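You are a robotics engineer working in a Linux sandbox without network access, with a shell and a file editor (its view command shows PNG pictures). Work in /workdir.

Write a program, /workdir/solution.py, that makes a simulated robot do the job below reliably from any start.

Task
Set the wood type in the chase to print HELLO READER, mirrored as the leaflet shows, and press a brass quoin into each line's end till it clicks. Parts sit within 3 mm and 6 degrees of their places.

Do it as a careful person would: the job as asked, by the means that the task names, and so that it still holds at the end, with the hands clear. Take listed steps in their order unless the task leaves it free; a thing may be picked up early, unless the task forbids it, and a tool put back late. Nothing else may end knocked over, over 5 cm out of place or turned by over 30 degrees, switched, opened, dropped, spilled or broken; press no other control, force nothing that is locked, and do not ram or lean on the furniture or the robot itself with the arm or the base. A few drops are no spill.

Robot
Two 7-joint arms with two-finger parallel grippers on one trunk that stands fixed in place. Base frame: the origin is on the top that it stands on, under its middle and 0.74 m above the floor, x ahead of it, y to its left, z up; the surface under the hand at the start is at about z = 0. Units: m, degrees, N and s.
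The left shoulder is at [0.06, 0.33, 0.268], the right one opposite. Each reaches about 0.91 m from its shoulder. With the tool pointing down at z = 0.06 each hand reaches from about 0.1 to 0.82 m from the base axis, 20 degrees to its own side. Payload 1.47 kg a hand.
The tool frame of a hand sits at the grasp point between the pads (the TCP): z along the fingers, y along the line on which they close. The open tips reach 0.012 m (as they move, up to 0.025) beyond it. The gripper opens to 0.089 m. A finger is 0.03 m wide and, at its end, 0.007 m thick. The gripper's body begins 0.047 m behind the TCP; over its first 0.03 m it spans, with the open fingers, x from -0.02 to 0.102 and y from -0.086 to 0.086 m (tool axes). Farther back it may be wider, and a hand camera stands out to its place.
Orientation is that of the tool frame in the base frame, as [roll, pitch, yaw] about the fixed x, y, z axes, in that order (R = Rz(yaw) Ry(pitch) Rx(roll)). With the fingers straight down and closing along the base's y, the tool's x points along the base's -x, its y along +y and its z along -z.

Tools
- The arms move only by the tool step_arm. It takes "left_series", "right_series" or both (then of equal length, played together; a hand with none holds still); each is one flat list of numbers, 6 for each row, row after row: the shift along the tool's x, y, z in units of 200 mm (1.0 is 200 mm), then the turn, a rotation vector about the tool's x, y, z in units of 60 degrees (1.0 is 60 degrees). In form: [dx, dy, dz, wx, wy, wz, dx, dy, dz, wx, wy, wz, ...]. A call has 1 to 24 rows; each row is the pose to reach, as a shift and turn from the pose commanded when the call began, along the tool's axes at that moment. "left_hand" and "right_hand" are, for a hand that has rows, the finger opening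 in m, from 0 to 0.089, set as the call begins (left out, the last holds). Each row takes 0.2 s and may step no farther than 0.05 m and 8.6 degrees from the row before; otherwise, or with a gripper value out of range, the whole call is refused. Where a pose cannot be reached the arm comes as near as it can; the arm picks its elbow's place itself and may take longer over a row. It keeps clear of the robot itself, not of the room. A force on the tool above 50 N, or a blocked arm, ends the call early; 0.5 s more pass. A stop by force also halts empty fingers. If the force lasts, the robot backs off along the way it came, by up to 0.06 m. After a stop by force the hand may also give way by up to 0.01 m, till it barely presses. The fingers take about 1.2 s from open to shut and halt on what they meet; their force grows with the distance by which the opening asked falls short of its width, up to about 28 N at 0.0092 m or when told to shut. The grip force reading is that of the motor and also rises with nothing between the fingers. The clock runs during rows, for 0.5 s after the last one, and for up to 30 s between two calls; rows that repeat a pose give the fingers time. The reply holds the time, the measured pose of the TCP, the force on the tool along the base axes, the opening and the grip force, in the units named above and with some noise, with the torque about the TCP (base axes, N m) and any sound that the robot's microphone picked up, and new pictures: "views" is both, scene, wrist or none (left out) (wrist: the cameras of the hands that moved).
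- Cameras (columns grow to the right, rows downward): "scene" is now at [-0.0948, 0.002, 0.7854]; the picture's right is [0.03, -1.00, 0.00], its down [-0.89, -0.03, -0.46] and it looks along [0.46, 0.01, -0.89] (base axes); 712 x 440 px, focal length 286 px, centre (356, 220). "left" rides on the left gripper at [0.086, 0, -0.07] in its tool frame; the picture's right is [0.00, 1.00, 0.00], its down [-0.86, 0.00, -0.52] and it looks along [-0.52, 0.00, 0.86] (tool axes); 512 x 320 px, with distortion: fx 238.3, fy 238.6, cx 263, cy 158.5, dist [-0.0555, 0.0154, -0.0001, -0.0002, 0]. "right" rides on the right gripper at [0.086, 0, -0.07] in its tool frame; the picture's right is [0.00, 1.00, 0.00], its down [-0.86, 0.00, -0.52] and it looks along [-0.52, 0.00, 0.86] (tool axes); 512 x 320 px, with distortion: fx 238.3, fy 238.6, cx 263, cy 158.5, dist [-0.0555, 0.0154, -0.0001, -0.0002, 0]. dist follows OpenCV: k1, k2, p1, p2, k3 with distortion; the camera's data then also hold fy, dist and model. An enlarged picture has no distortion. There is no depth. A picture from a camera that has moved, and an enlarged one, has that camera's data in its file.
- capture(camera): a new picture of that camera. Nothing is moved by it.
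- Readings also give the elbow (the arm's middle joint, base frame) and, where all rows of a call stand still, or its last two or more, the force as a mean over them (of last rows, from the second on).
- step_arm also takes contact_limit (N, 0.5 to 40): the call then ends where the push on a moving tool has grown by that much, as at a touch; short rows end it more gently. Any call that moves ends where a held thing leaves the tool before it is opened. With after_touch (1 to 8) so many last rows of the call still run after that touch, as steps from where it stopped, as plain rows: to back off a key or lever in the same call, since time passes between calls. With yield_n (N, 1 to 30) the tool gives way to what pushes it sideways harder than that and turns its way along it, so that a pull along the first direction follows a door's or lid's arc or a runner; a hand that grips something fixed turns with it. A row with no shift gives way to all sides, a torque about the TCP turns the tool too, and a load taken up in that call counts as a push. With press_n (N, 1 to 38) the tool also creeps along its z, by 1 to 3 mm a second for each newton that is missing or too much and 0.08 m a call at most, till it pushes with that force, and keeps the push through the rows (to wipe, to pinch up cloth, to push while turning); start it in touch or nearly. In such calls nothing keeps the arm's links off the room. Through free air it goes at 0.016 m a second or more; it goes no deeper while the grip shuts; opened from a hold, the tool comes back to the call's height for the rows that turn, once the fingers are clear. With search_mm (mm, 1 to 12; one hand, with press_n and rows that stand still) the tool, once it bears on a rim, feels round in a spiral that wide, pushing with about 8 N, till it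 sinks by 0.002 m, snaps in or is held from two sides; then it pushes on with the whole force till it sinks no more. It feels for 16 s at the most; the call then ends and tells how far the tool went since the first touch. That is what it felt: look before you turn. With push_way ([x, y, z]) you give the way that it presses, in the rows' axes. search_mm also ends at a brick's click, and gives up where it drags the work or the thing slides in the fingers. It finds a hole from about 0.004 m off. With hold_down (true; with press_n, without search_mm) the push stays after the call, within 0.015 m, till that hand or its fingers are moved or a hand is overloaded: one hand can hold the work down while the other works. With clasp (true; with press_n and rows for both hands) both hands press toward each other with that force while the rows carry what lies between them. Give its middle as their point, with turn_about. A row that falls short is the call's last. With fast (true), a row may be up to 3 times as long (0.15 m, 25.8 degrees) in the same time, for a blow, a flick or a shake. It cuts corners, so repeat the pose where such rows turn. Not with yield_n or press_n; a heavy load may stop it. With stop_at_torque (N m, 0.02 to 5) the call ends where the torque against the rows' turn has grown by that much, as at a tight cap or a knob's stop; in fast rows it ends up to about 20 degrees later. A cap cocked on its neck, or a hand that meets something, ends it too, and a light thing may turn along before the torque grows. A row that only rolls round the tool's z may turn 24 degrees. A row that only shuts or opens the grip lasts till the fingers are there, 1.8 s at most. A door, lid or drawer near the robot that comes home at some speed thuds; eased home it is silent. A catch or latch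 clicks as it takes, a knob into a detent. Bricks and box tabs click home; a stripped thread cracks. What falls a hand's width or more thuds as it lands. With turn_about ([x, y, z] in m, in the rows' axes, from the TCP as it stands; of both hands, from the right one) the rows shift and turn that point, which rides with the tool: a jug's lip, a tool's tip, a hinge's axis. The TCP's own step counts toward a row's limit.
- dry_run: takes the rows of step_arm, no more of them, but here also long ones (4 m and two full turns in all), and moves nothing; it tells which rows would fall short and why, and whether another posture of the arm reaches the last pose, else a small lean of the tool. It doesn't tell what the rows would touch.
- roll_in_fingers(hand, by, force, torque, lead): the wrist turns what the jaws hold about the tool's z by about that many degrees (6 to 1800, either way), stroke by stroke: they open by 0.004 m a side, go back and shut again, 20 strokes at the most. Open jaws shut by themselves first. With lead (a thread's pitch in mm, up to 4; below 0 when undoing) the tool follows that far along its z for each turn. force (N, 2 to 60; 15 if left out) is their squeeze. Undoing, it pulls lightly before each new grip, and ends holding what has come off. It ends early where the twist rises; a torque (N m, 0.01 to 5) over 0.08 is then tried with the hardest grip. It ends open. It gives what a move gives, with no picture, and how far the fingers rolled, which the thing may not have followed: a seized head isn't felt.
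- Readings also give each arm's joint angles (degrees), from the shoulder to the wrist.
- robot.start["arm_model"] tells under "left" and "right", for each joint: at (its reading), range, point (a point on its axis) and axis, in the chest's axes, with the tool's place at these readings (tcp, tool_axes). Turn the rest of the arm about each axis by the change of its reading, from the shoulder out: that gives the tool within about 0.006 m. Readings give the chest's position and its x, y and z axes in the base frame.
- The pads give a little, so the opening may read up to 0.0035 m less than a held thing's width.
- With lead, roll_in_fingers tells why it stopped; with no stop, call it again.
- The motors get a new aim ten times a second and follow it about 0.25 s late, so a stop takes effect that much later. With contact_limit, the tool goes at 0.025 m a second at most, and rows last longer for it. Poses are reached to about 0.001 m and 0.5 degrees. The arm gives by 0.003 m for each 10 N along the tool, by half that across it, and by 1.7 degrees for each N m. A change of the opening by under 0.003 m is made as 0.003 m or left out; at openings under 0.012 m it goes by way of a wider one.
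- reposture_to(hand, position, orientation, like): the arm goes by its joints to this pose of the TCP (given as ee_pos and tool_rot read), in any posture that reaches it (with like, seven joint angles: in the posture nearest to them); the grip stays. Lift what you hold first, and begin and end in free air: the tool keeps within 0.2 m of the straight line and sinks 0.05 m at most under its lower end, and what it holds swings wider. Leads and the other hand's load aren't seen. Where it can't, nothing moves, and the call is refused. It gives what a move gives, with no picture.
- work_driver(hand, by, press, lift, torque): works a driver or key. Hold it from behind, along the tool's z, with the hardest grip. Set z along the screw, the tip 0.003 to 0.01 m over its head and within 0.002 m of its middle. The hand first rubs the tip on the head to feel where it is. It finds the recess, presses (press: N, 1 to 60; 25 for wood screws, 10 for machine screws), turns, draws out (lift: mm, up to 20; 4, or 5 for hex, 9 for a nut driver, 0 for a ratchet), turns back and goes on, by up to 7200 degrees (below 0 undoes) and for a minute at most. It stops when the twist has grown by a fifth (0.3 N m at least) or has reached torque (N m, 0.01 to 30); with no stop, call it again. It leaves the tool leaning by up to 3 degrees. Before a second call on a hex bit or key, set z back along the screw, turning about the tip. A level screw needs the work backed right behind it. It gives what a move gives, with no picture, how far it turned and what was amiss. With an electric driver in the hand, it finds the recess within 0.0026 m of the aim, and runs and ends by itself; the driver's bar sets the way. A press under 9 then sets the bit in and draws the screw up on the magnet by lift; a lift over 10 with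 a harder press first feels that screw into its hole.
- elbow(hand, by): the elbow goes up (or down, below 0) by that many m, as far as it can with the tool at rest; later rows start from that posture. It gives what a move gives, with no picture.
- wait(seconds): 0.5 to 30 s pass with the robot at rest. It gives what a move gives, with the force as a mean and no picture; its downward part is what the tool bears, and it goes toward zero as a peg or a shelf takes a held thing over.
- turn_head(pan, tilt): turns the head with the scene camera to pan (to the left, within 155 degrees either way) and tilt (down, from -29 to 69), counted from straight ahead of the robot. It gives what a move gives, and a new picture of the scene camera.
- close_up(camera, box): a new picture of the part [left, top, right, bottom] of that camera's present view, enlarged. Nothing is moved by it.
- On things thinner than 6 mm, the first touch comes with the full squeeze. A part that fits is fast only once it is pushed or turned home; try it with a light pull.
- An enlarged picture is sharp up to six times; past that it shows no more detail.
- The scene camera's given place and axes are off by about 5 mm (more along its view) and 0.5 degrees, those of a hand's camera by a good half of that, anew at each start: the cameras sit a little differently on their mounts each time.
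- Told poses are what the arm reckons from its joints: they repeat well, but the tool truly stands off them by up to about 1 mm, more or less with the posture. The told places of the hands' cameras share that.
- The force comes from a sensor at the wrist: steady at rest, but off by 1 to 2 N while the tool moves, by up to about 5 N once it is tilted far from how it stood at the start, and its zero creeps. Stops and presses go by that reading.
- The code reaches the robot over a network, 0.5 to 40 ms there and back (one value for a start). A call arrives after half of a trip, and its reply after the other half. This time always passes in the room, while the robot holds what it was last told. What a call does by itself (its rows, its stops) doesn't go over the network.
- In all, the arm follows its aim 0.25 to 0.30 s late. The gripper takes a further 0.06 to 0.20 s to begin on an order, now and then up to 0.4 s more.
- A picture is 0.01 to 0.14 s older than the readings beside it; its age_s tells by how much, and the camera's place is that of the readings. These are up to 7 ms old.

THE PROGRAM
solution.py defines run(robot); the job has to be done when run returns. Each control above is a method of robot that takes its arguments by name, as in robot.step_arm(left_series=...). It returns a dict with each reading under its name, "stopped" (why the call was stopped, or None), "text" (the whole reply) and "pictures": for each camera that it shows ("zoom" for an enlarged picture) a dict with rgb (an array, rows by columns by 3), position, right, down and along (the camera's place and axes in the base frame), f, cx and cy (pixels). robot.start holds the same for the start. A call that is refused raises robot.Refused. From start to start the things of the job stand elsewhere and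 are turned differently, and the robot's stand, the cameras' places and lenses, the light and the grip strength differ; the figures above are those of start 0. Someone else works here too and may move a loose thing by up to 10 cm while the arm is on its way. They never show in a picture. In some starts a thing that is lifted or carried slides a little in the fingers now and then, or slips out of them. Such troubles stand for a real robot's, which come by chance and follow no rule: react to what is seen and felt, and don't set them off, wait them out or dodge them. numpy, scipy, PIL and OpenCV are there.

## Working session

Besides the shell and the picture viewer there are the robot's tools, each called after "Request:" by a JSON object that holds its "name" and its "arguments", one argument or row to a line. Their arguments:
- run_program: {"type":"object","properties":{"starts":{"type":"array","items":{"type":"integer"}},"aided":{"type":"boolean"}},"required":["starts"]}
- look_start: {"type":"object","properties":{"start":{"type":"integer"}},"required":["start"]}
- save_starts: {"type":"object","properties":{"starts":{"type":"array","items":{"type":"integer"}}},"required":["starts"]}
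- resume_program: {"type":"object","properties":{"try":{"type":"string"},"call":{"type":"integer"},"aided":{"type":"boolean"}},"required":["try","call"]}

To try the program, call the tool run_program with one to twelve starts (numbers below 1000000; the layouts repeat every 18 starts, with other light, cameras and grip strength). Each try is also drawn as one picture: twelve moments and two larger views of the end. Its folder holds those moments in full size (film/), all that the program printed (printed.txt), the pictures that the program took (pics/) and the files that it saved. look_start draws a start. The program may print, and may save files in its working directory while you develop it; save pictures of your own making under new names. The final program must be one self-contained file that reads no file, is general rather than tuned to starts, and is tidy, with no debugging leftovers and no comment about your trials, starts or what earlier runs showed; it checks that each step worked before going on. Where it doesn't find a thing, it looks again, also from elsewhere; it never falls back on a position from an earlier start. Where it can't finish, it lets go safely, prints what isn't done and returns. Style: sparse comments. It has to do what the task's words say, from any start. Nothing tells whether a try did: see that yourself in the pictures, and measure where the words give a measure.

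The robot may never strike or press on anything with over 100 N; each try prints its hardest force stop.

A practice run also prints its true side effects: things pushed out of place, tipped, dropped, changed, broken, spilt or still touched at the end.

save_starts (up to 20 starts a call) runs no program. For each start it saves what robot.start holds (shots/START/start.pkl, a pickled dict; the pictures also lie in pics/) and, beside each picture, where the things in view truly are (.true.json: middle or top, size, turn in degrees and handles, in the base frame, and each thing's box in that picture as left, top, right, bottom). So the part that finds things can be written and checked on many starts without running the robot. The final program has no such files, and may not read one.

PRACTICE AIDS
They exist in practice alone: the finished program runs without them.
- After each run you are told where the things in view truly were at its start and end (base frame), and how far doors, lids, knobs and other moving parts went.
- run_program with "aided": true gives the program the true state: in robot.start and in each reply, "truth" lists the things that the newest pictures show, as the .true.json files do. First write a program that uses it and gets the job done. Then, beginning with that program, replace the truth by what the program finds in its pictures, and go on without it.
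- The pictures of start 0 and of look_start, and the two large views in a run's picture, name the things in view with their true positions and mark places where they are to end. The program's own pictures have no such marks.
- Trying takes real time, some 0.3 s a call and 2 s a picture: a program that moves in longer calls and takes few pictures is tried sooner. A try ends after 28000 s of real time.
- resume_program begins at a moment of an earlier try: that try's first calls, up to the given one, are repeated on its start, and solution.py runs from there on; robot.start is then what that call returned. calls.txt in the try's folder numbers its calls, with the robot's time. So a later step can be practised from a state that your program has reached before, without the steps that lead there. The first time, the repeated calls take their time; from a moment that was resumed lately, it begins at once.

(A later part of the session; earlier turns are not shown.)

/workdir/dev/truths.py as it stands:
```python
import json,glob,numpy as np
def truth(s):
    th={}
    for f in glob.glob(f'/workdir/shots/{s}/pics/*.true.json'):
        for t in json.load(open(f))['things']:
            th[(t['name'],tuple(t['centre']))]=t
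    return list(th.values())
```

```bash
cd /workdir; sed -n 380,720p src/e_task.py
```

```text
        for part in parts:
            boxes = self.obstacles(self.active or HANDS[0], part)
            for _, hold, opening, rolled in staging_holds(part, boxes)[:30]:
                for hand in self.hands_for(part.at):
                    move = Move(hand, part, hold, opening, rolled=rolled)
                    start = self.reach(move)
                    if start and next(self.puts(move, start), None) is not None:
                        return move
        return None

    def puts(self, move, start=None, shunned=None):
        """Tool poses that set the part down on an open spot, the handiest first."""
        hand, part = move.hand, move.part
        boxes = self.obstacles(hand, part)
        here = (start[1] if start else self.body.tool(hand)) @ inv(move.hold)
        reach = apart(self.spots, self.body.arms[hand].shoulder)
        spots = self.spots[(reach > 0.3) & (reach < 0.62)]
        if not len(spots):
            return
        spots = spots[room_for(boxes, [pose(at=[*at, 0]) for at in spots], HAND_ROOM) > 0]
        costs = apart(spots, here[:3, 3]) + 2 * apart(spots, self.chase[:3, 3])
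        if shunned is not None:
            costs += apart(spots, shunned) < 0.07
        options = [(cost + abs(spin) / 900, spin, *at) for cost, at in zip(costs, spots) for spin in range(-180, 180, 30)]
        after = Part(part.kind, part.shape.resting(levelled(move.rolled), (0, 0)))
        onward = next(setting_holds(after))[1] if after.upright else staging_holds(after, [TABLE])[0][1]
        tried = [(0, part.at)] * np.allclose(move.rolled, part.T[:3, :3])
        for _, spin, *at in sorted(options):
            if len(tried) == 14:
                return
            put = part.shape.resting(about("z", spin) @ move.rolled, at) @ move.hold
            again = pose(about("z", spin), [*at, 0]) @ after.T @ onward
            if any(spin == angle and apart(at, spot) < 0.15 for angle, spot in tried) \
                    or room_for(boxes, [put, backed_off(put), again, again @ HOVER], hand_balls(move.opening)).min() < 0:
                continue
            tried.append((spin, at))
            if next(self.routes(hand, shifted(put, UP * 0.035), move.load, [put, backed_off(put)], part, start), None):
                yield put

    def plan(self, place):
        """The next move for this place; what has come down on the chase is dealt with first."""
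        parts = ([part for part in self.parts if self.on_chase(part.at)]
                 or sorted((part for part in self.parts if part.kind == place.kind), key=lambda part: (not part.upright, -part.score)))
        move = (self.plan_setting(place, [part for part in parts if part.upright and part.kind == place.kind])
                or self.plan_staging(parts))
        if move is None:
            self.failures.clear()
            raise Hindered("none can be reached" if parts else "none is in sight")
        return move

    # ---- handling

    def recognise(self, hand, view, part):
        """The part as the view from over it shows it, or None; its neighbours are taken note of."""
        found = self.read(hand, view, part.at, 0.07)
        log("hover", " ".join("%s%.3f(%.1f,%.1f,%.1f)" % (p.kind[0], p.score, *p.at * 1000) for p in found))  #D
        on_table = part.flat and part.corners[:, 2].min() < 3 * MM and not self.on_chase(part.at)
        readable = on_table and (part.upright or part.kind == QUOIN)
        there = [new for new in found if apart(new.at, part.at) < 0.02]
        if readable and there:
            self.notice(found)
            return next((new for new in there if new.kind == part.kind), None)
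        self.notice([new for new in found if new not in there])
        spread = flat_freedom(part.T) if part.flat else freedom((0.5, 0.5, 0.5), (1, 1, 1))
        T, share = fit_outline(view, part.shape.outline, part.T, spread, (4, 2.5, 1.5, 1), self.hidden(hand, view, self.parts))
        log("tracked", (inv(part.T) @ T)[:3, 3] * 1000, gap(part.T, T)[1], share)  #D
        if share < (0.5 if readable else 0.3) or readable and part.kind not in (QUOIN, likeliest_letter(view, T)):
            return None
        self.parts.append(Part(part.kind, T, share, view.grain(part.at)))
        return self.parts[-1]

    def approach(self, move):
        """Goes over the part and looks at it; gives whether the move still suits what is seen."""
        hand, part, planned = move.hand, move.part, move.pick
        self.use(hand)
        self.last_seen = part.at
        if not self.travel(hand, planned @ HOVER, hand_balls(move.opening), [planned], part, move.opening):
            self.failures += [(hand, planned)] * 2
            return False
        self.parts.remove(part)
        seen = self.recognise(hand, self.eyes.look(hand, part.at + corners((-0.045, -0.045, 0), (0.045, 0.045, 0))), part)
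        if seen not in self.parts:
            self.failures.append((hand, planned))
            return False
        if (part.symmetric or part.kind == "H" and part.grain < 0.6 * MM) and gap(seen.T @ HALF_TURN, part.T)[1] < 30:
            seen.T = seen.T @ HALF_TURN
        distance, angle = gap(seen.T, part.T)
        move.part = seen
        boxes = self.obstacles(hand, seen)
        log("  off", distance * 1000, angle, room_for(boxes, [move.pick], hand_balls(move.opening))[0] * 1000)  #D
        return distance < 0.012 and angle < 8 and room_for(boxes, [move.pick], hand_balls(move.opening))[0] > -0.5 * MM

    def pick(self, move):
        body, hand = self.body, move.hand
        self.parts.remove(move.part)
        body.go(hand, move.pick @ HOVER, move.pick, step=0.012, contact_limit=5)
        arrived = gap(body.tool(hand), move.pick)[0] < 2.5 * MM
        if arrived:
            body.grip(hand, max(move.width - 10 * MM, 0))
        log("grip", body.opening(hand) * 1000, body.state[hand + "_gripper_force"], body.force(hand), gap(body.tool(hand), move.pick)[0] * 1000)  #D
        if not (arrived and body.holds(hand, move.width)):
            self.failures.append((hand, move.pick))
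            body.grip(hand, move.opening)
            body.go(hand, move.pick @ HOVER, step=0.012)
            self.examine(move.part.at)
            raise Trouble("the grip missed" if arrived else "the fingers met something")
        self.held = move
        stopped = body.go(hand, move.lifted(self.obstacles(hand)), step=0.012)
        self.check_grip(move, stopped)

    def check_grip(self, move, stopped=None):
        if not self.body.holds(move.hand, move.width):
            raise Trouble("it slipped out")
        if stopped:
            raise Trouble(stopped)

    def release(self, move, opening):
        self.body.grip(move.hand, opening)
        self.held = None
        tool = self.body.tool(move.hand)
        self.body.go(move.hand, tool @ pose(at=UP * -0.02), backed_off(tool), step=0.012)

    def set_down(self, move, shunned=None):
        """Stands the held part on an open spot. An early touch may be on a stray thing, a second one means it has slid."""
        body, hand = self.body, move.hand
        for put in itertools.islice(self.puts(move, shunned=shunned), 4):
            if self.travel(hand, shifted(put, UP * 0.035), move.load, [put]):
                self.check_grip(move)
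                body.go(hand, shifted(put, UP * -6 * MM), step=0.006, contact_limit=3)
                self.check_grip(move)
                if body.tool(hand)[2, 3] - put[2, 3] > 17 * MM and shunned is None:
                    log("set down blocked", (body.tool(hand)[2, 3] - put[2, 3]) * 1000)  #D
                    body.go(hand, shifted(put, UP * 0.045))
                    return self.set_down(move, put[:3, 3])
                T = body.tool(hand) @ inv(move.hold)
                log("set down", T, (body.tool(hand)[2, 3] - put[2, 3]) * 1000, body.force(hand))  #D
                self.parts.append(Part(move.part.kind, move.part.shape.resting(levelled(T[:3, :3]), T[:3, 3])))
                return self.release(move, move.opening)
        self.unfold(hand, move.load)
        raise Hindered("no room to set it down")

    def sight(self, move, place):
        """The chase's pose as the hand's camera shows it beside the held part."""
        hand, shape = move.hand, move.part.shape
        held = self.body.tool(hand) @ inv(move.hold)
        slot = apply(self.chase @ place.T, corners((-0.035, -0.04, 0), (0.035, 0.04, 0)))
        view = self.eyes.look(hand, np.vstack([apply(held, shape.corners * 1.3), slot]))
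        seen, share = fit_outline(view, shape.outline, held, freedom((3, 1.5, 0), (0, 0, 0)), (4, 2.5, 1.5, 1))
        slid = (inv(held) @ seen)[:3, 3]
        log("held", slid * 1000, gap(held, seen)[1], share)  #D
        if share < 0.25 or abs(slid[0]) > 6 * MM:
            raise Trouble("it slid in the fingers")
        solids = [apply(seen, shape.corners), *self.body.fingers(hand), *(part.corners for part in self.parts + self.set_parts())]
        chase, share = fit_outline(view, CHASE_OUTLINE, self.chase, freedom((1, 3, 0.5), (0.1, 0.1, 0.5)), (3, 2, 1.2, 0.8),
                                   view.cover(solids, 1.5 * MM))
        across = (inv(self.chase @ place.entry) @ chase @ place.entry)[1, 3] - slid[1] * move.facing[0, 0]
        log("slot", (inv(self.chase @ place.entry) @ chase @ place.entry)[:3, 3] * 1000, share, across * 1000)  #D
        return self.chase @ pose(at=[0, across if share > 0.3 else 0, 0])

    def insert(self, move, place):
        """Lowers the part into its slot, feeling for the way where it lands on an edge."""
        body, hand = self.body, move.hand
        put = move.over(self.chase @ place.entry)
        if not self.travel(hand, shifted(put, UP * 0.03), move.load, [put]):
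            raise Trouble("no way to the chase")
        self.check_grip(move)
        chase = self.sight(move, place)
        across, offset, height = iter((0.7, -0.7, 1.4, -1.4, 2.1, -2.1, 2.8, -2.8)), np.zeros(3), 0.03
        while np.abs(offset).max() < 7:
            put = move.over(chase @ shifted(place.entry, offset * MM))
            if height < 0.03:
                body.go(hand, shifted(body.tool(hand), UP * 3 * MM))
            body.go(hand, shifted(put, UP * height), shifted(put, UP * -3 * MM), step=0.005, contact_limit=4)
            self.check_grip(move)
            height = body.tool(hand)[2, 3] - put[2, 3] + 3 * MM
            log("insert", offset, height * 1000 - 3, body.force(hand), bool(body.state["stopped"]))  #D
            if height < 10 * MM:
                return chase @ pose(at=offset * [0, MM, 0])
            if height < 18.5 * MM:
                offset[:2] = offset[0] + (0.4 if place.kind == QUOIN else -0.4), next(across, np.inf)
            else:
                offset[0] -= 1.5
        raise Trouble("it does not go in")

    def close_up(self, move, place, chase):
        """Slides the letter along the slot till it meets its neighbour."""
        body, hand = self.body, move.hand
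        tool = body.tool(hand)
        goal = move.over(chase @ shifted(place.T, [3 * MM, 0, 0]))
        goal[2, 3] = tool[2, 3] + 0.8 * MM
        body.go(hand, shifted(tool, UP * 0.8 * MM), goal, step=0.001, contact_limit=5)
        log("slide", (inv(chase @ place.T) @ body.tool(hand) @ inv(move.hold))[:3, 3] * 1000, body.force(hand), bool(body.state["stopped"]))  #D
        self.check_grip(move)

    def press_home(self, move, place, chase):
        """Lets go of the quoin and presses on its top with shut fingers till it clicks."""
        body, hand = self.body, move.hand
        body.grip(hand, LENGTH + 8 * MM)
        self.held = None
        touch = pose(body.tool(hand)[:3, :3], apply(chase @ place.T, [-10 * MM, 0, 10 * MM + TIP]))
        body.go(hand, shifted(body.tool(hand), UP * 16 * MM), step=0.008)
        body.grip(hand, 0)
        body.go(hand, shifted(touch, UP * 7 * MM), shifted(touch, UP * -3 * MM), step=0.005, contact_limit=3)
        log("touch", (body.tool(hand)[2, 3] - touch[2, 3]) * 1000, body.force(hand), body.clicked)  #D
        for force in (12, 20, 28, 38, 38):
            body.step(hand, [[0.0] * 6] * 6, press_n=force)
            log("press", force, (body.tool(hand)[2, 3] - touch[2, 3]) * 1000, body.force(hand), body.clicked)  #D
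            if body.clicked:
                break
        body.go(hand, shifted(touch, UP * 0.035), step=0.012, opening=0.06)

    def shows(self, view, place):
        """Whether the view shows the right letter at this place, the right way round."""
        T, spread = self.chase @ place.T, freedom((5, 2, 0), (0, 0, 5))
        seen = fit_face(view, place.kind, fit_face(view, place.kind, T, spread, 1.0).T, spread, 0.45)
        log("placed", str(place), inv(T) @ seen.T, seen.score)  #D
        return seen.score > 0.85 and gap(seen.T, T)[0] < 5 * MM

    def check_place(self, hand, place):
        T = self.chase @ place.T
        self.last_seen = T[:3, 3]
        if place.kind == QUOIN and not self.body.clicked:
            raise Trouble("it has not clicked")
        around = apply(T, corners((-0.04, -0.03, 0.01), (0.04, 0.03, 0.01)))
        if place.kind != QUOIN and not self.shows(self.eyes.look(hand, around), place):
            raise Trouble("it does not sit right")
        place.part = Part(place.kind, T)

    def proofread(self, row):
        """The places of a line that, seen from two sides, do not show their letters."""
        doubtful = [place for place in self.places if place.row == row and place.kind != QUOIN]
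        line = apply(self.chase, rectangle(SLOTS[row] + [[-0.01], [0.01]], 0.03))
        hand, views = self.hands_for(line.mean(0))[0], 0
        for yaw in yaw_of(self.body.tool(hand)) + np.array([0, 90, 180, 270]):
            if doubtful and views < 2 and self.aim(hand, line.mean(0), [yaw], (15, 0), 0.26):
                view, views = self.eyes.look(hand, line), views + 1
                doubtful = [place for place in doubtful if not self.shows(view, place)]
        return doubtful if views else []

    def check_line(self, row):
        """Before a line is locked: from its first wrong place on, its letters count as loose again."""
        wrong = self.proofread(row)
        if wrong:
            for place in self.places[self.places.index(wrong[0]):]:
                if place.part and place not in wrong:
                    self.parts.append(place.part)
                place.part = None
            self.last_seen = apply(self.chase, wrong[0].T[:3, 3])
            raise Trouble(f"{wrong[0]} is out of place")

    def advance(self, place):
        """One move toward filling the place."""
        move = self.plan(place)
        log("MOVE", str(place), move.hand, "staging" if move.rolled is not None else "direct", move.pick, "lean %.0f" % np.degrees(np.arcsin(move.pick[2, 0])), move.opening, (inv(move.part.T) @ move.pick)[:3, 3] * 1000)  #D
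        if not self.approach(move):
            return
        self.pick(move)
        if move.rolled is not None:
            return self.set_down(move)
        self.body.clicked = False
        chase = self.insert(move, place)
        if place.kind == QUOIN:
            self.press_home(move, place, chase)
        else:
            self.close_up(move, place, chase)
            self.release(move, LENGTH + 8 * MM)
        self.check_place(move.hand, place)

    def let_go(self):
        """Leaves the hand at work empty and off the table."""
        hand, move = self.active, self.held
        if hand is None:
            return
        tool = self.body.tool(hand)
        if move:
            self.last_seen = tool[:3, 3]
        if move and self.body.holds(hand, move.width):
            self.body.go(hand, raised(tool, move.load, 0.035), step=0.012)
            move.rolled = move.part.T[:3, :3] if move.rolled is None else move.rolled
            return self.set_down(move)
        self.held = None
        self.body.grip(hand, max(self.body.opening(hand), 0.038))
        if tool[2, 3] < 0.07:
            self.body.go(hand, backed_off(tool), step=0.012)

    def do(self):
        patience, proofread, upset = Counter(), set(), False
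        while place := next((place for place in self.places if not place.part), None):
            patience[place] += 1
            if patience[place] > 20:
                raise Trouble(f"{place} could not be set")
            try:
                if upset:
                    self.let_go()
                    upset = False
                if self.spots is None:
                    self.settle_in()
                self.search(self.last_seen)
                if place.kind == QUOIN and place not in proofread:
                    self.check_line(place.row)
                    proofread.add(place)
                self.advance(place)
            except Trouble as trouble:
                print(f"{place}: {trouble}")
                log("TROUBLE", str(trouble))  #D
                patience[place] += 6 if isinstance(trouble, Hindered) else 0
                self.given_up.clear()
                upset = True
        for row in range(len(LINES)):
            for place in self.proofread(row):
                place.part = None

    def finish(self):
        """Puts down whatever is still held, if need be where the hand is, and takes the hands away."""
        with contextlib.suppress(Trouble):
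            if self.held or not all(place.part for place in self.places):
                self.let_go()
        with contextlib.suppress(Trouble):
            if self.held:
                tool = self.body.tool(self.active)
                self.body.go(self.active, shifted(tool, -UP * tool[2, 3]), step=0.006, contact_limit=3)
                self.release(self.held, self.held.opening)
            self.use(None)


def run(robot):
    job = Job(robot)
    try:
        job.do()
    except Trouble as trouble:
        print("Stopped:", trouble)
        log("STOPPED", str(trouble))  #D
    finally:
        pickle.dump(LOG, open("log.pkl", "wb"))  #D
        job.finish()
    left = [str(place) for place in job.places if not place.part]
    print("Not done: " + ", ".join(left) if left else "Both lines are set and locked.")
    log("END")  #D
```

```bash
cd /workdir; grep -n "" runs/023_start135/trace.txt | cut -c1-190 | sed -n '40,200p'; cat dev/t3.py; cat dev/lib.py
```

```text
40:[138 p11 t64] clutter right (297.5 -714.0 0.0 y90.0) [27.  34.5 28. ]
41:[138 p11 t64] missing Counter({'E': 3, 'L': 2, 'quoin': 2, 'R': 2, 'H': 1, 'O': 1, 'A': 1, 'D': 1}) None
42:[146 p12 t64] scan scene D0.97(298,342) L0.99(204,167) P0.98(388,243) H0.97(359,192) B0.96(255,184) E0.96(454,332) patches (442,25)
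43:[150 p13 t64] scan scene O0.97(156,41) B0.96(255,184) L0.99(204,167) R0.94(117,250) patches (-58,44)
44:[155 p14 t64] scan scene R0.97(400,-225) A0.98(445,19) E0.97(435,-60) F0.98(254,-264) L0.98(455,-152) q0.78(336,-128) patches 
45:[159 p15 t64] scan scene F0.98(254,-264) E0.97(156,-30) q0.90(178,-136) patches 
46:[161 p16 t64] scan left P0.96(388,242) B0.93(254,182) H0.92(359,190) D0.94(297,341) E0.94(455,330) patches 
47:[163 p17 t64] scan left B0.94(254,182) L0.96(202,165) O0.96(155,39) R0.91(116,249) patches 
48:[170 p18 t64] scan left R0.97(399,-230) A0.97(445,15) F0.97(252,-270) L0.97(455,-157) E0.95(435,-64) q0.71(335,-133) patches (306,-419)
49:[176 p19 t64] scan left F0.97(252,-270) E0.95(154,-34) O0.95(155,39) q0.78(176,-141) patches (306,-419)
50:[178 p20 t64] scan right A0.98(447,15) D0.96(300,337) B0.97(257,180) H0.96(361,188) P0.97(390,240) E0.96(457,328) patches 
51:[180 p21 t64] scan right O0.98(158,38) L0.97(205,163) D0.96(299,337) B0.97(257,180) R0.97(119,246) patches 
52:[184 p22 t64] scan right R0.97(402,-229) F0.98(256,-269) L0.98(457,-156) E0.97(438,-63) q0.91(338,-132) patches (309,-413)
53:[187 p23 t64] scan right E0.97(157,-34) F0.98(256,-269) q0.93(180,-141) patches (309,-413)
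54:[187 p23 t64] parts D0.97(298,342) P0.98(388,243) H0.97(359,192) E0.96(454,332) L0.99(204,167) A0.98(445,19) E0.97(156,-30) B0.97(257,180) O0.98(158,38) R0.97(119,246) R0.97(402,-229) L0.
55:[187 p23 t64] MOVE the H of HELLO left direct (358.8 196.7 36.5 y-89.0) lean 0 0.042 [-5.  0. 25.]
56:[189 p23 t85]   travel l 14 [ 38. -13. -15. 157.  -6.  36. -60.] [ 1.  0. -1. -0.  0.  0. -0.] 
57:[190 p24 t85] hover H0.970(357.3,193.1,11.5)
58:[191 p24 t85]   off 2.035 0.162 12.000
59:[193 p24 t89] grip 30.000 24.800 [-0.3 -0.2  0.3] 0.253
60:[196 p24 t93]   travel l 8 [ 54.  11.  -3. 131.   1.  37. -40.] [-2. -0.  2. -0. -1.  0.  1.] 
61:[197 p25 t93] held [-0.6  0.2  0. ] 0.000 0.750
62:[197 p25 t93] slot [-0.9 -1.1  0.1] 0.935 -1.241
63:[200 p25 t95] insert [0. 0. 0.] 0.200 [0.3 0.  0.5] True
64:[201 p25 t98] slide [-0.5 -0.1  0.2] [0.3 0.2 0.1] True
65:[204 p26 t100] placed the H of HELLO (-1.0 -1.6 0.0 y-0.1) 0.974
66:[204 p26 t100] MOVE the E of HELLO left direct (157.2 -37.8 36.5 y-78.9) lean 0 0.042 [-7.4  0.  25. ]
67:[205 p26 t102]   travel l 5 [ 65.  -2.  10. 146.   0.  36.  -4.] [ 2. -0. -2. -0.  1.  0. -0.] 
68:[206 p27 t102] hover E0.970(153.3,-31.1,11.5)
69:[206 p27 t102]   off 2.536 0.240 12.000
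70:[209 p27 t107] grip 30.000 25.100 [-0.3 -0.5  0.3] 0.558
71:[216 p27 t114]   travel l 27 [ 56.   8.  -6. 136.   1.  36. 138.] [-3. -0.  3.  0. -0. -0. -0.] 
72:[217 p28 t114] held [0.1 0.3 0. ] 0.000 0.532
73:[217 p28 t114] slot [ 1.7 -1.3  0.5] 0.907 -1.638
74:[219 p28 t117] insert [0. 0. 0.] 2.800 [ 0.8 -0.7  0.2] True
75:[220 p28 t119] slide [-1.   0.3  3.6] [0.3 0.6 0.4] True
76:[222 p29 t121] placed the E of HELLO (-0.1 -1.9 0.0 y0.4) 0.975
77:[223 p29 t121] MOVE the L of HELLO left direct (196.3 170.7 36.5 y151.9) lean 0 0.042 [-8.2  0.  25. ]
78:[230 p29 t134]   travel l 51 [  89.  -59.  -52.  175.  -49.   62. -124.] [-0.  0.  0.  0.  0. -0. -0.] 
79:[230 p30 t134] hover L0.974(202.3,166.7,11.5)
80:[230 p30 t134]   off 1.318 0.118 12.000
81:[233 p30 t138] grip 30.000 25.300 [ 0.  -0.1  0.5] 0.707
82:[240 p30 t147]   STOP stopped in row 9 (left hand): the held thing left the tool; the commanded pose is now the measured one [-0.1  0.2  0.1]
83:[240 p30 t147]   travel l 45 [ 75.  -6. -28. 150.  -4.  36.  63.] [  3.  12.  -2. -11.  10.   0.  70.] stopped in row 9 (left hand): the held thing left the tool; the commanded pose is no
84:[240 p30 t147] TROUBLE stopped on the way: stopped in row 9 (left hand): the held thing left the tool; the commanded pose is now the measured one
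85:[241 p30 t148] missing Counter({'L': 1}) [0.3 0.1 0.1]
86:[242 p30 t150]   travel l 5 [ 70. -26. -16. 136. -23.  65.  76.] [ 2.  0. -2. -0. -1.  0.  1.] 
87:[243 p31 t150] scan left B0.95(253,183) A0.98(444,17) P0.97(387,243) E0.95(434,-62) q0.72(334,-131) patches (296,66)
88:[244 p32 t150] scan left O0.97(154,40) B0.95(253,183) q0.72(334,-131) patches (297,66)
89:[245 p32 t152]   travel l 5 [ 71.  -2. -35. 134.  12.  58.  41.] [ 4. -1. -4.  0. -0. -0.  0.] 
90:[246 p33 t152] examine left 11.974 [296.8  66.3] [305.1  69.5  35. ]
91:[248 p34 t156]   travel l 13 [ 50. -32. -15. 166.   4.  34. 136.] [-1.  0.  1. -0.  0.  0. -0.] 
92:[249 p35 t156] examine left 101.974 [305.1  69.5] [293.2  77.3  35. ]
93:[254 p36 t165]   travel l 39 [101. -30. -38. 156. -42.  53. -74.] [-0.  0. -0.  0. -0. -0. -0.] 
94:[255 p37 t165] examine left 191.974 [293.2  77.3] [284.9  66.2  35. ]
95:[257 p38 t169]   travel l 13 [ 93.   5. -38. 127.  -4.  63. -22.] [ 5.  0. -5.  0.  1.  0. -1.] 
96:[257 p39 t169] examine left 281.974 [294.7  67.5] [295.5  55.7  35. ]
97:[261 p40 t169] TUMBLED L (294.5 66.6 24.2 y176.6) [ 9.3 -3.4  1.5] 0.911
98:[262 p40 t169] MOVE the L of HELLO left staging (289.6 68.8 48.6 y18.1) lean 0 0.035 [24.5 -4.8  0. ]
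99:[266 p40 t177]   travel l 15 [ 74. -18. -30. 160. -11.  29.  72.] [-1.  0.  1. -0.  1. -0. -0.] 
100:[267 p41 t177] hover 
101:[267 p41 t177] tracked [ 1.  -0.7 -0.1] 0.915 0.938
102:[267 p41 t177]   off 1.187 0.915 5.521
103:[269 p41 t181] grip 23.200 26.200 [-0.3  0.2  0.8] 0.364
104:[272 p41 t184]   travel l 5 [ 93.   7. -33. 139.  35.  45.  51.] [ 4.  0. -4.  0.  0.  0. -0.] 
105:[274 p41 t187] set down (199.4 -40.0 11.1 y-13.1) 1.379 [ 0.2 -0.2  0.6]
106:[276 p41 t189] MOVE the L of HELLO left direct (460.7 -163.7 36.5 y-65.9) lean 0 0.042 [-8.3 -0.  25. ]
107:[278 p41 t193]   travel l 13 [ 67.  43. -22.  82.  17.  58. -24.] [-0. -0. -0.  0.  0.  0. -1.] 
108:[279 p42 t193] hover L0.969(453.8,-152.6,11.5)
109:[279 p42 t193]   off 4.991 0.830 12.000
110:[281 p42 t197] grip 30.000 24.000 [-0.1 -0.2  0.6] 0.909
111:[288 p42 t205]   travel l 26 [ 68.   6. -21. 139.   4.  36. 134.] [ 6.  0. -6.  0.  1. -0. -1.] 
112:[289 p43 t205] held [0.7 0.2 0. ] 0.000 0.678
113:[289 p43 t205] slot [ 0.  -1.   0.4] 0.889 -1.192
114:[291 p43 t207] insert [0. 0. 0.] 0.800 [-0.1  0.   1.4] True
115:[293 p43 t210] slide [-0.3  0.5  1. ] [-0.2  0.7  0.4] True
116:[295 p44 t212] placed the L of HELLO (0.6 -1.0 0.0 y-0.6) 0.980
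117:[296 p44 t212] MOVE the L of HELLO left staging (202.9 -50.9 30.2 y-71.9) lean -28 0.042 [20.4  0.  11.5]
118:[300 p44 t219]   travel l 24 [ 75.  26.  -6. 108.   1.  74.  -3.] [ 1.  1. -1. -1.  1.  1. -1.] 
119:[300 p45 t219] hover 
120:[301 p45 t219] tracked [ 0.   0.8 -0.5] 0.327 0.861
121:[301 p45 t219]   off 0.981 0.327 3.557
122:[303 p45 t223] grip 30.000 25.100 [-0.5 -0.5  0.7] 0.266
123:[307 p45 t228]   travel l 14 [ 96.  36. -29. 171. -10. -80.  16.] [ 2.  1. -3.  0. -1. -0.  2.] 
124:[309 p45 t230] set down (199.4 -40.6 12.8 y107.8) 0.022 [0.3 0.1 0.8]
125:[315 p45 t233] MOVE the L of HELLO right direct (201.9 -48.4 36.5 y-72.2) lean -0 0.042 [-8.3  0.  25. ]
126:[316 p46 t233] NOWAY to park left
127:[333 p47 t239] NOWAY to park left
128:[344 p48 t244] NOWAY to park left
129:[358 p48 t249] MOVE the L of HELLO right staging (200.5 -43.9 30.2 y-72.2) lean -28 0.042 [-3.5  0.  18.7]
130:[358 p49 t249] NOWAY to park left
131:[366 p50 t255] NOWAY to park left
132:[378 p51 t259] NOWAY to park left
133:[389 p51 t268]   travel r 14 [  4. -30.  51. 168.  79.  46.  60.] [-0. -0.  0. -0.  0. -0.  0.] 
134:[390 p52 t268] hover L0.945(200.4,-39.0,11.5)
135:[390 p52 t268]   off 1.832 0.055 2.837
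136:[392 p52 t272] grip 30.000 24.300 [0.6 0.2 1.4] 1.050
137:[397 p52 t276]   travel r 12 [  4.  31.  39. 119.  17.  28.  95.] [-4.  1.  4.  0. -5. -1.  4.] 
138:[399 p52 t279] set down (440.3 79.7 11.7 y107.7) 0.226 [1.2 0.4 1.7]
139:[400 p52 t281] MOVE the L of HELLO right direct (442.8 71.8 36.5 y-72.3) lean -0 0.042 [-8.2  0.  25. ]
140:[401 p53 t281] NOWAY to park left
141:[407 p54 t286] NOWAY to park left
142:[414 p55 t290] NOWAY to park left
143:[420 p55 t296]   travel r 5 [ 28.  28.  21. 106. -13.  49. 127.] [-0. -0.  0.  0. -0. -0. -0.] 
144:[421 p56 t296] hover L0.973(440.6,79.1,11.5)
145:[421 p56 t296]   off 0.641 0.060 12.000
146:[423 p56 t300] grip 30.000 25.300 [ 0.3 -0.4  0.7] 0.756
147:[426 p56 t304]   STOP stopped in row 8 (right hand): the held thing left the tool; the commanded pose is now the measured one [ 0.3 -0.7  0.4]
148:[426 p56 t304]   travel r 26 [ 20.  26.  30. 113. -18.  46.  88.] [ -21.   -3.   24.   14.  -10.   -4. -106.] stopped in row 8 (right hand): the held thing left the tool; the commanded p
149:[426 p56 t304] TROUBLE stopped on the way: stopped in row 8 (right hand): the held thing left the tool; the commanded pose is now the measured one
150:[427 p56 t305] missing Counter({'L': 1}) [0.4 0.1 0.1]
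151:[427 p57 t305] NOWAY to park left
152:[434 p58 t309] NOWAY to park left
153:[442 p59 t313] NOWAY to park left
154:[448 p59 t319]   travel r 5 [ 24.  11.  29. 102. -22.  67.  89.] [-1. -0.  1.  0. -0.  0.  1.] 
155:[449 p60 t319] scan right A0.98(445,18) L0.99(415,68) E0.96(436,-61) q0.89(336,-130) patches 
156:[450 p61 t319] scan right L0.98(415,67) B0.97(255,183) q0.91(336,-130) patches 
157:[450 p61 t319] MOVE the L of HELLO right direct (420.7 61.5 36.5 y-47.1) lean 0 0.042 [-8.3  0.  25. ]
158:[451 p62 t319] NOWAY to park left
159:[457 p63 t324] NOWAY to park left
160:[465 p64 t329] NOWAY to park left
161:[473 p64 t335]   travel r 5 [ 23.  24.  26. 113. -15.  46. 105.] [-1. -0.  1.  0. -0.  0.  0.] 
162:[473 p65 t335] hover L0.971(415.2,68.5,11.5)
163:[473 p65 t335]   off 0.912 0.703 9.021
164:[476 p65 t339] grip 30.000 25.300 [ 0.3 -0.3  1.1] 0.818
165:[482 p65 t346]   travel r 22 [ -2.  25.  56. 126. -30.  44. -16.] [ 1. -1. -1.  0.  1. -1. -0.] 
166:[482 p66 t346] held [2.  0.2 0. ] 0.000 0.525
167:[482 p66 t346] slot [-0.1 -0.   0.1] 0.954 -0.262
168:[484 p66 t348] insert [0. 0. 0.] 0.800 [ 0.2 -0.5  1.5] True
169:[486 p66 t350] slide [-2.6 -0.4  1.9] [0.2 1.3 0.5] True
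170:[488 p67 t353] placed the L of HELLO (-0.3 -0.2 0.0 y-0.2) 0.977
171:[493 p67 t353] TROUBLE none can be reached
172:[496 p67 t353] TROUBLE none can be reached
173:[500 p67 t353] TROUBLE none can be reached
174:[500 p67 t353] STOPPED the O of HELLO could not be set
175:[501 p68 t353] NOWAY to park left
176:[512 p69 t365] NOWAY to park left
177:[519 p70 t370] NOWAY to park left
178:[527 p70 t378]   travel r 15 [-26. -36.  18.  80.  15. 122.  -1.] [-3. -0.  1. -0.  1.  0. -2.] 
179:[528 p70 t378] END
from plan_test import *
s=int(sys.argv[1])
r=Robot(s); j=Mock(r); j.truth=true_parts(s); j.note=[]
LOG.clear()
try: j.do()
except Trouble as e: print(e)
L=[l for l in LOG if 'noway' in l]
print(len(L))
hand,q,tool,shape,boxes=L[0]['noway']
arm=j.body.arms[hand]
print(hand,np.degrees(q).round(),tool[:3,3],yaw_of(tool), 'parked room',room_for(boxes,[tool,PARKED[hand]],shape))
print('arm room', room_for_arm([b for b in boxes if b is not arm.column], arm.forward(q)[1][None]))
qp=arm.posture(PARKED[hand]); print('parked posture',np.degrees(qp).round(), room_for_arm([b for b in boxes if b is not arm.column], arm.forward(qp)[1][None]))
A,B=tool,PARKED[hand]
short = wrap(yaw_of(B) - yaw_of(A))
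walls=[b for b in boxes if b[1].min()>0.4 and b is not TABLE]
def wd(p): 
    T,half,_=walls[0]; return -apply(inv(T),p)[...,1]-half[1]
for hubs, spin in itertools.product(ways(arm), (short, short - np.copysign(360, short))):
    if not arm.may_spin(q,A,B,spin): continue
    for height in (0.045,0.31):
        tops = raised(A, shape, height), raised(B, shape, height)
        path = distinct([A] + glide(A, tops[0]) + detour(*tops, spin, hubs) + glide(tops[1], B))[1:]
        f=arm.follow(q,path)
        n=None
        if f is None:
            n=max(k for k in range(len(path)) if k==0 or arm.follow(q,path[:k])); n=(n,len(path),np.degrees(arm.follow(q,path[:n])[0]).round() if n else None)
        print(hubs,round(spin),height,'hand %.3f'%room_for(boxes,path,shape).min(), n if f is None else ('links %.3f'%room_for_arm([b for b in boxes if b is not arm.column],f[1]).min(), wd(f[1][:,3:5]).min(0), wd(f[1][0,3:5]), wd(f[1][-1,3:5])))
print('---')
hand,q,tool,shape,boxes=L[-1]['noway']
sh,el,wr=arm.forward(q)[1][[1,3,5]]; print('offset',unit(np.cross(wr - sh, UP)) @ (el - sh), tool[:3,3], yaw_of(tool))
r.q[hand]=q; r.T[hand]=tool; r.elbow(hand,0.4); print(np.degrees(r.q[hand]).round(), np.degrees(arm.posture(tool)).round())
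for qq in (q,r.q[hand],arm.posture(tool)):
    for P in (PARKED[hand], shifted(PARKED[hand],[0,-0.05,0]), shifted(PARKED[hand],[0.03,-0.09,0]), shifted(PARKED[hand],[0,-0.09,-0.05])):
        f=next(routes(arm,qq,tool,P,shape,boxes),None); print(f and np.degrees(f[1]).round(), end=' ')
    print()
import glob,pickle,time,sys,json
for f in sorted(glob.glob('/workdir/src/[a-y]_*.py')): exec(compile(open(f).read(),f,'exec'))
sys.path.insert(0,'/workdir/dev')
from truths import truth
np.set_printoptions(precision=2,suppress=True,linewidth=200)
I4=np.eye(4)
def mount_of(d): return pose(turn(np.array(d[3:])/1000),np.array(d[:3])/1000)
M0=dict(left=mount_of([1.36,1.57,0.22,-5.47,-3.41,2.01]),right=mount_of([1.03,-1.31,-2.41,-2.67,-2.26,-6.46]))
def draw(im,view,outline,T,col=(255,0,0)):
    k=outline.facing(apply(inv(T),view.eye))
    for p in view.project(apply(T,outline.points[k])):
        if view.inside(p): im[int(round(p[1])),int(round(p[0]))]=col
def label(im,view,P,txt,col=(0,255,0)):
    p=view.project(P); cv2.putText(im,txt,(int(p[0])+8,int(p[1])-8),0,0.4,col,1,cv2.LINE_AA)
def tile(ims,cols,out='/tmp/m.png',scale=1):
    h=max(i.shape[0] for i in ims); w=max(i.shape[1] for i in ims)
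    M=np.zeros((h*((len(ims)+cols-1)//cols),w*cols,3),np.uint8)
    for k,i in enumerate(ims): M[k//cols*h:k//cols*h+i.shape[0],k%cols*w:k%cols*w+i.shape[1]]=i
    if scale!=1: M=cv2.resize(M,None,fx=scale,fy=scale,interpolation=cv2.INTER_AREA)
    cv2.imwrite(out,M[...,::-1])
def load_pic(path):
    j=json.load(open(path.replace('.png','.json'))); j['rgb']=cv2.imread(path)[...,::-1].copy(); return j
def load_log(run):
    L=pickle.load(open(glob.glob(f'/workdir/runs/{run}*/log.pkl')[0],'rb'))
    return L
def view_of(l,mount=None):
    pic=dict(l['view'],rgb=cv2.imdecode(l['view']['rgb'],1)); return View(pic,l['mount'] if mount is None else mount,l['tint'])
def fingers_of(l,o):
    y=o/2/MM; pieces=(((-15,y,-14),(15,y+7,24.5)),((-8,y,-25),(8,y+14,17)),((-9,y,-60),(9,y+30,-20)))
    return [apply(l['tool'],corners(*p)*[1,s,1]*MM) for p in pieces for s in (-1,1)]
```

```bash
cd /workdir; tail -40 runs/023_start65/trace.txt | cut -c1-190; cat dev/o11z.py; cat src/z_dev.py; cat build.py
```

```text
[254 p38 t135]   off 2.783 0.139 12.000
[256 p38 t139] grip 30.000 25.100 [-0.5  0.2  0. ] 1.275
[264 p38 t147]   travel r 30 [ 33.  -9.  13. 156.   4.  33. -93.] [-1. -0.  1.  0.  0. -0. -0.] 
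[265 p39 t147] held [-3.5 -0.8  0. ] 0.000 0.658
[265 p39 t147] slot [ 0.  -0.1 -0.3] 0.970 0.718
[267 p39 t150] insert [0. 0. 0.] 0.200 [-0.6  0.   0.9] True
[268 p39 t152] slide [ 3.2 -0.1  0.8] [-0.6  0.   0.1] False
[270 p40 t154] placed the L of HELLO (-0.2 -0.0 0.0 y0.4) 0.984
[270 p40 t154] MOVE the L of HELLO right direct (514.0 -284.7 36.5 y157.2) lean 0 0.042 [-8.3 -0.  25. ]
[272 p40 t157]   travel r 8 [  14.   10.   -9.  130.    3.   40. -154.] [ 1. -0. -1.  0.  0. -0.  0.] 
[272 p41 t157] hover L0.967(505.7,-278.9,11.5)
[272 p41 t157]   off 2.730 0.070 12.000
[275 p41 t161] grip 30.000 24.900 [-0.7  0.   0.3] 1.275
[282 p41 t170]   travel r 31 [ 27. -10.  22. 156.   7.  33.  88.] [ 2.  0. -2. -0. -1. -0.  1.] 
[283 p42 t170] held [-4.1 -0.5  0. ] 0.000 0.761
[283 p42 t170] slot [-1.3 -0.2 -1. ] 0.917 0.307
[285 p42 t172] insert [0. 0. 0.] -0.700 [-0.3  0.   1. ] True
[287 p42 t174] slide [ 2.7 -0.2  0.3] [0. 1. 0.] False
[289 p43 t177] placed the L of HELLO (-0.4 -0.3 0.0 y-0.1) 0.975
[386 p43 t177] MOVE the O of HELLO right staging (-128.0 6.5 28.0 y46.0) lean 54 0.042 [-15.8   0.   16.5]
[401 p43 t210]   travel r 8 [ 10. -28.  15. 157.   9.  51. 113.] [ 1. -1. -1.  1.  0. -0.  0.] 
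[402 p43 t212]   leap (78.2 -120.7 146.0 y-35.0) [ 82. -54.   3. 172.   3.  62. 118.] True
[403 p43 t214]   leap (-109.8 -160.2 146.0 y15.0) [131. -44.   4. 167.   3.  57. 117.] True
[404 p43 t216]   leap (-156.1 -22.6 146.8 y46.0) [152.   2.   0. 140. -55.  72. 141.] True
[405 p43 t217]   travel r 3 [150.  16.   1. 139. -61.  64. 153.] [ 2.  0. -2. -0.  1. -0. -0.] 
[405 p44 t217] hover O0.955(-117.4,19.8,11.5)
[405 p44 t217]   off 1.997 4.241 3.690
[408 p44 t221] grip 30.000 25.100 [-1.3 -0.9  0.9] 0.832
[415 p45 t222] NOWAY to park right
[417 p45 t222] TROUBLE no room to set it down
[428 p46 t229] NOWAY to park right
[431 p46 t229] TROUBLE no room to set it down
[440 p47 t235] NOWAY to park right
[442 p47 t235] TROUBLE no room to set it down
[442 p47 t235] STOPPED the O of HELLO could not be set
[452 p48 t241] NOWAY to park right
[464 p49 t251] NOWAY to park right
[466 p50 t251] NOWAY to park right
[469 p51 t251] NOWAY to park right
[472 p51 t251] END
from plan_test import *
import cProfile,pstats
r=Robot(11); j=Mock(r); j.truth=true_parts(11); j.note=[]
j.settle_in()
O=[p for p in j.parts if p.kind=='O'][0]
hand='right'; arm=j.body.arms[hand]; boxes=j.obstacles(hand,O)
side=1
for height,(swing,radius),spin in itertools.product((0.12,0.21),((80,0.21),(90,0.2),(70,0.21),(25,0.3)),(150,120,90,30,-30,-90)):
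    gate = pose(pointing_down(side * (swing - spin)), arm.shoulder * [1, 1, 0] + about("z", side * swing)[:, 0] * radius)
    g=raised(gate,hand_balls(0.042),height); q=arm.posture(g)
    t=time.time(); rt=next(routes(arm,j.body.joints(hand),j.body.tool(hand),g,hand_balls(0.042),boxes),None)
    print(height,swing,radius,spin,'room %.3f'%room_for(boxes,[g],hand_balls(0.042))[0],None if q is None else np.degrees(q).round(),rt and np.degrees(rt[1]).round(),'%.1f'%(time.time()-t))
for c,hold,op,rolled in staging_holds(O,boxes)[:30]:
    m=Move(hand,O,hold,op,rolled=rolled); t=time.time(); st=j.reach(m); t1=time.time()-t
    print(round(yaw_of(m.pick)),round(np.degrees(np.arcsin(m.pick[2,0]))),st and np.degrees(st[0]).round(),'%.1f'%t1,flush=True)
    if st:
        t=time.time(); p=next(j.puts(m,st),None); print('  put',p is not None and p[:3,3],'%.1f'%(time.time()-t),flush=True)


class Job(Job):
    """Practice only: lets each part fall once, somewhere awkward."""
    dropped = set()

    def insert(self, move, place):
        if place in self.dropped:
            return super().insert(move, place)
        self.dropped.add(place)
        index = self.places.index(place)
        rng = np.random.default_rng([index, int(self.body.robot.start["pictures"]["scene"]["rgb"].sum()) % 10000])
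        hand = move.hand
        for _ in range(40):
            mode = rng.choice(["chase", "table", "hover", "type"], p=[0.45, 0.25, 0.15, 0.15])
            over = move.over(self.chase @ place.entry)
            rot = about("z", rng.uniform(-100, 100)) @ over[:3, :3] @ about("y", rng.choice([0, 0, 25, 55])) @ about("x", rng.choice([0, 0, 0, 50, -50]))
            if mode == "table":
                at = np.r_[self.spots[np.argsort(apart(self.spots, self.chase[:3, 3]))[rng.integers(30, 70)]], 0]
                rot = about("z", rng.uniform(-100, 100)) @ over[:3, :3] @ [about("y", 60), about("x", 60), about("x", -60)][rng.integers(3)]
            elif mode == "chase":
                at = apply(self.chase, [*rng.uniform(CHASE[0] - 0.005, CHASE[1] + 0.005), 0])
            elif mode == "type" and self.set_parts():
                at = self.set_parts()[rng.integers(len(self.set_parts()))].at * [1, 1, 0] + [*rng.uniform(-0.012, 0.012, 2), 0]
            else:
                at, rot = over[:3, 3] * [1, 1, 0] + [*rng.uniform(-0.008, 0.008, 2), 0], about("z", rng.uniform(-12, 12)) @ over[:3, :3]
            goal = pose(rot, at + UP * 0.0 - (rot @ inv(move.hold)[:3, 3]))
            goal = raised(goal, move.load, rng.uniform(0.042, 0.06))
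            if self.travel(hand, goal, move.load):
                log("SABOTAGE", str(place), mode, goal)
                self.body.grip(hand, 0.06)
                self.body.step(hand, [[0.0] * 6] * 3)
                raise Trouble("let fall")
        return super().insert(move, place)
import glob,sys,re
text="".join(open(f).read().rstrip("\n")+"\n\n" for f in sorted(glob.glob('/workdir/src/[a-y]_*.py'))).rstrip("\n")+"\n"
if len(sys.argv)>1 and sys.argv[1]=='drop': text+=open('/workdir/src/z_dev.py').read()
if len(sys.argv)>1 and sys.argv[1]=='final':
    text="".join(l for l in text.splitlines(True) if not l.rstrip().endswith('#D'))
    text=re.sub(r"\n{4,}","\n\n\n",text)
compile(text,'solution.py','exec')
open('/workdir/solution.py','w').write(text)
print(len(text.splitlines()),'lines')
```

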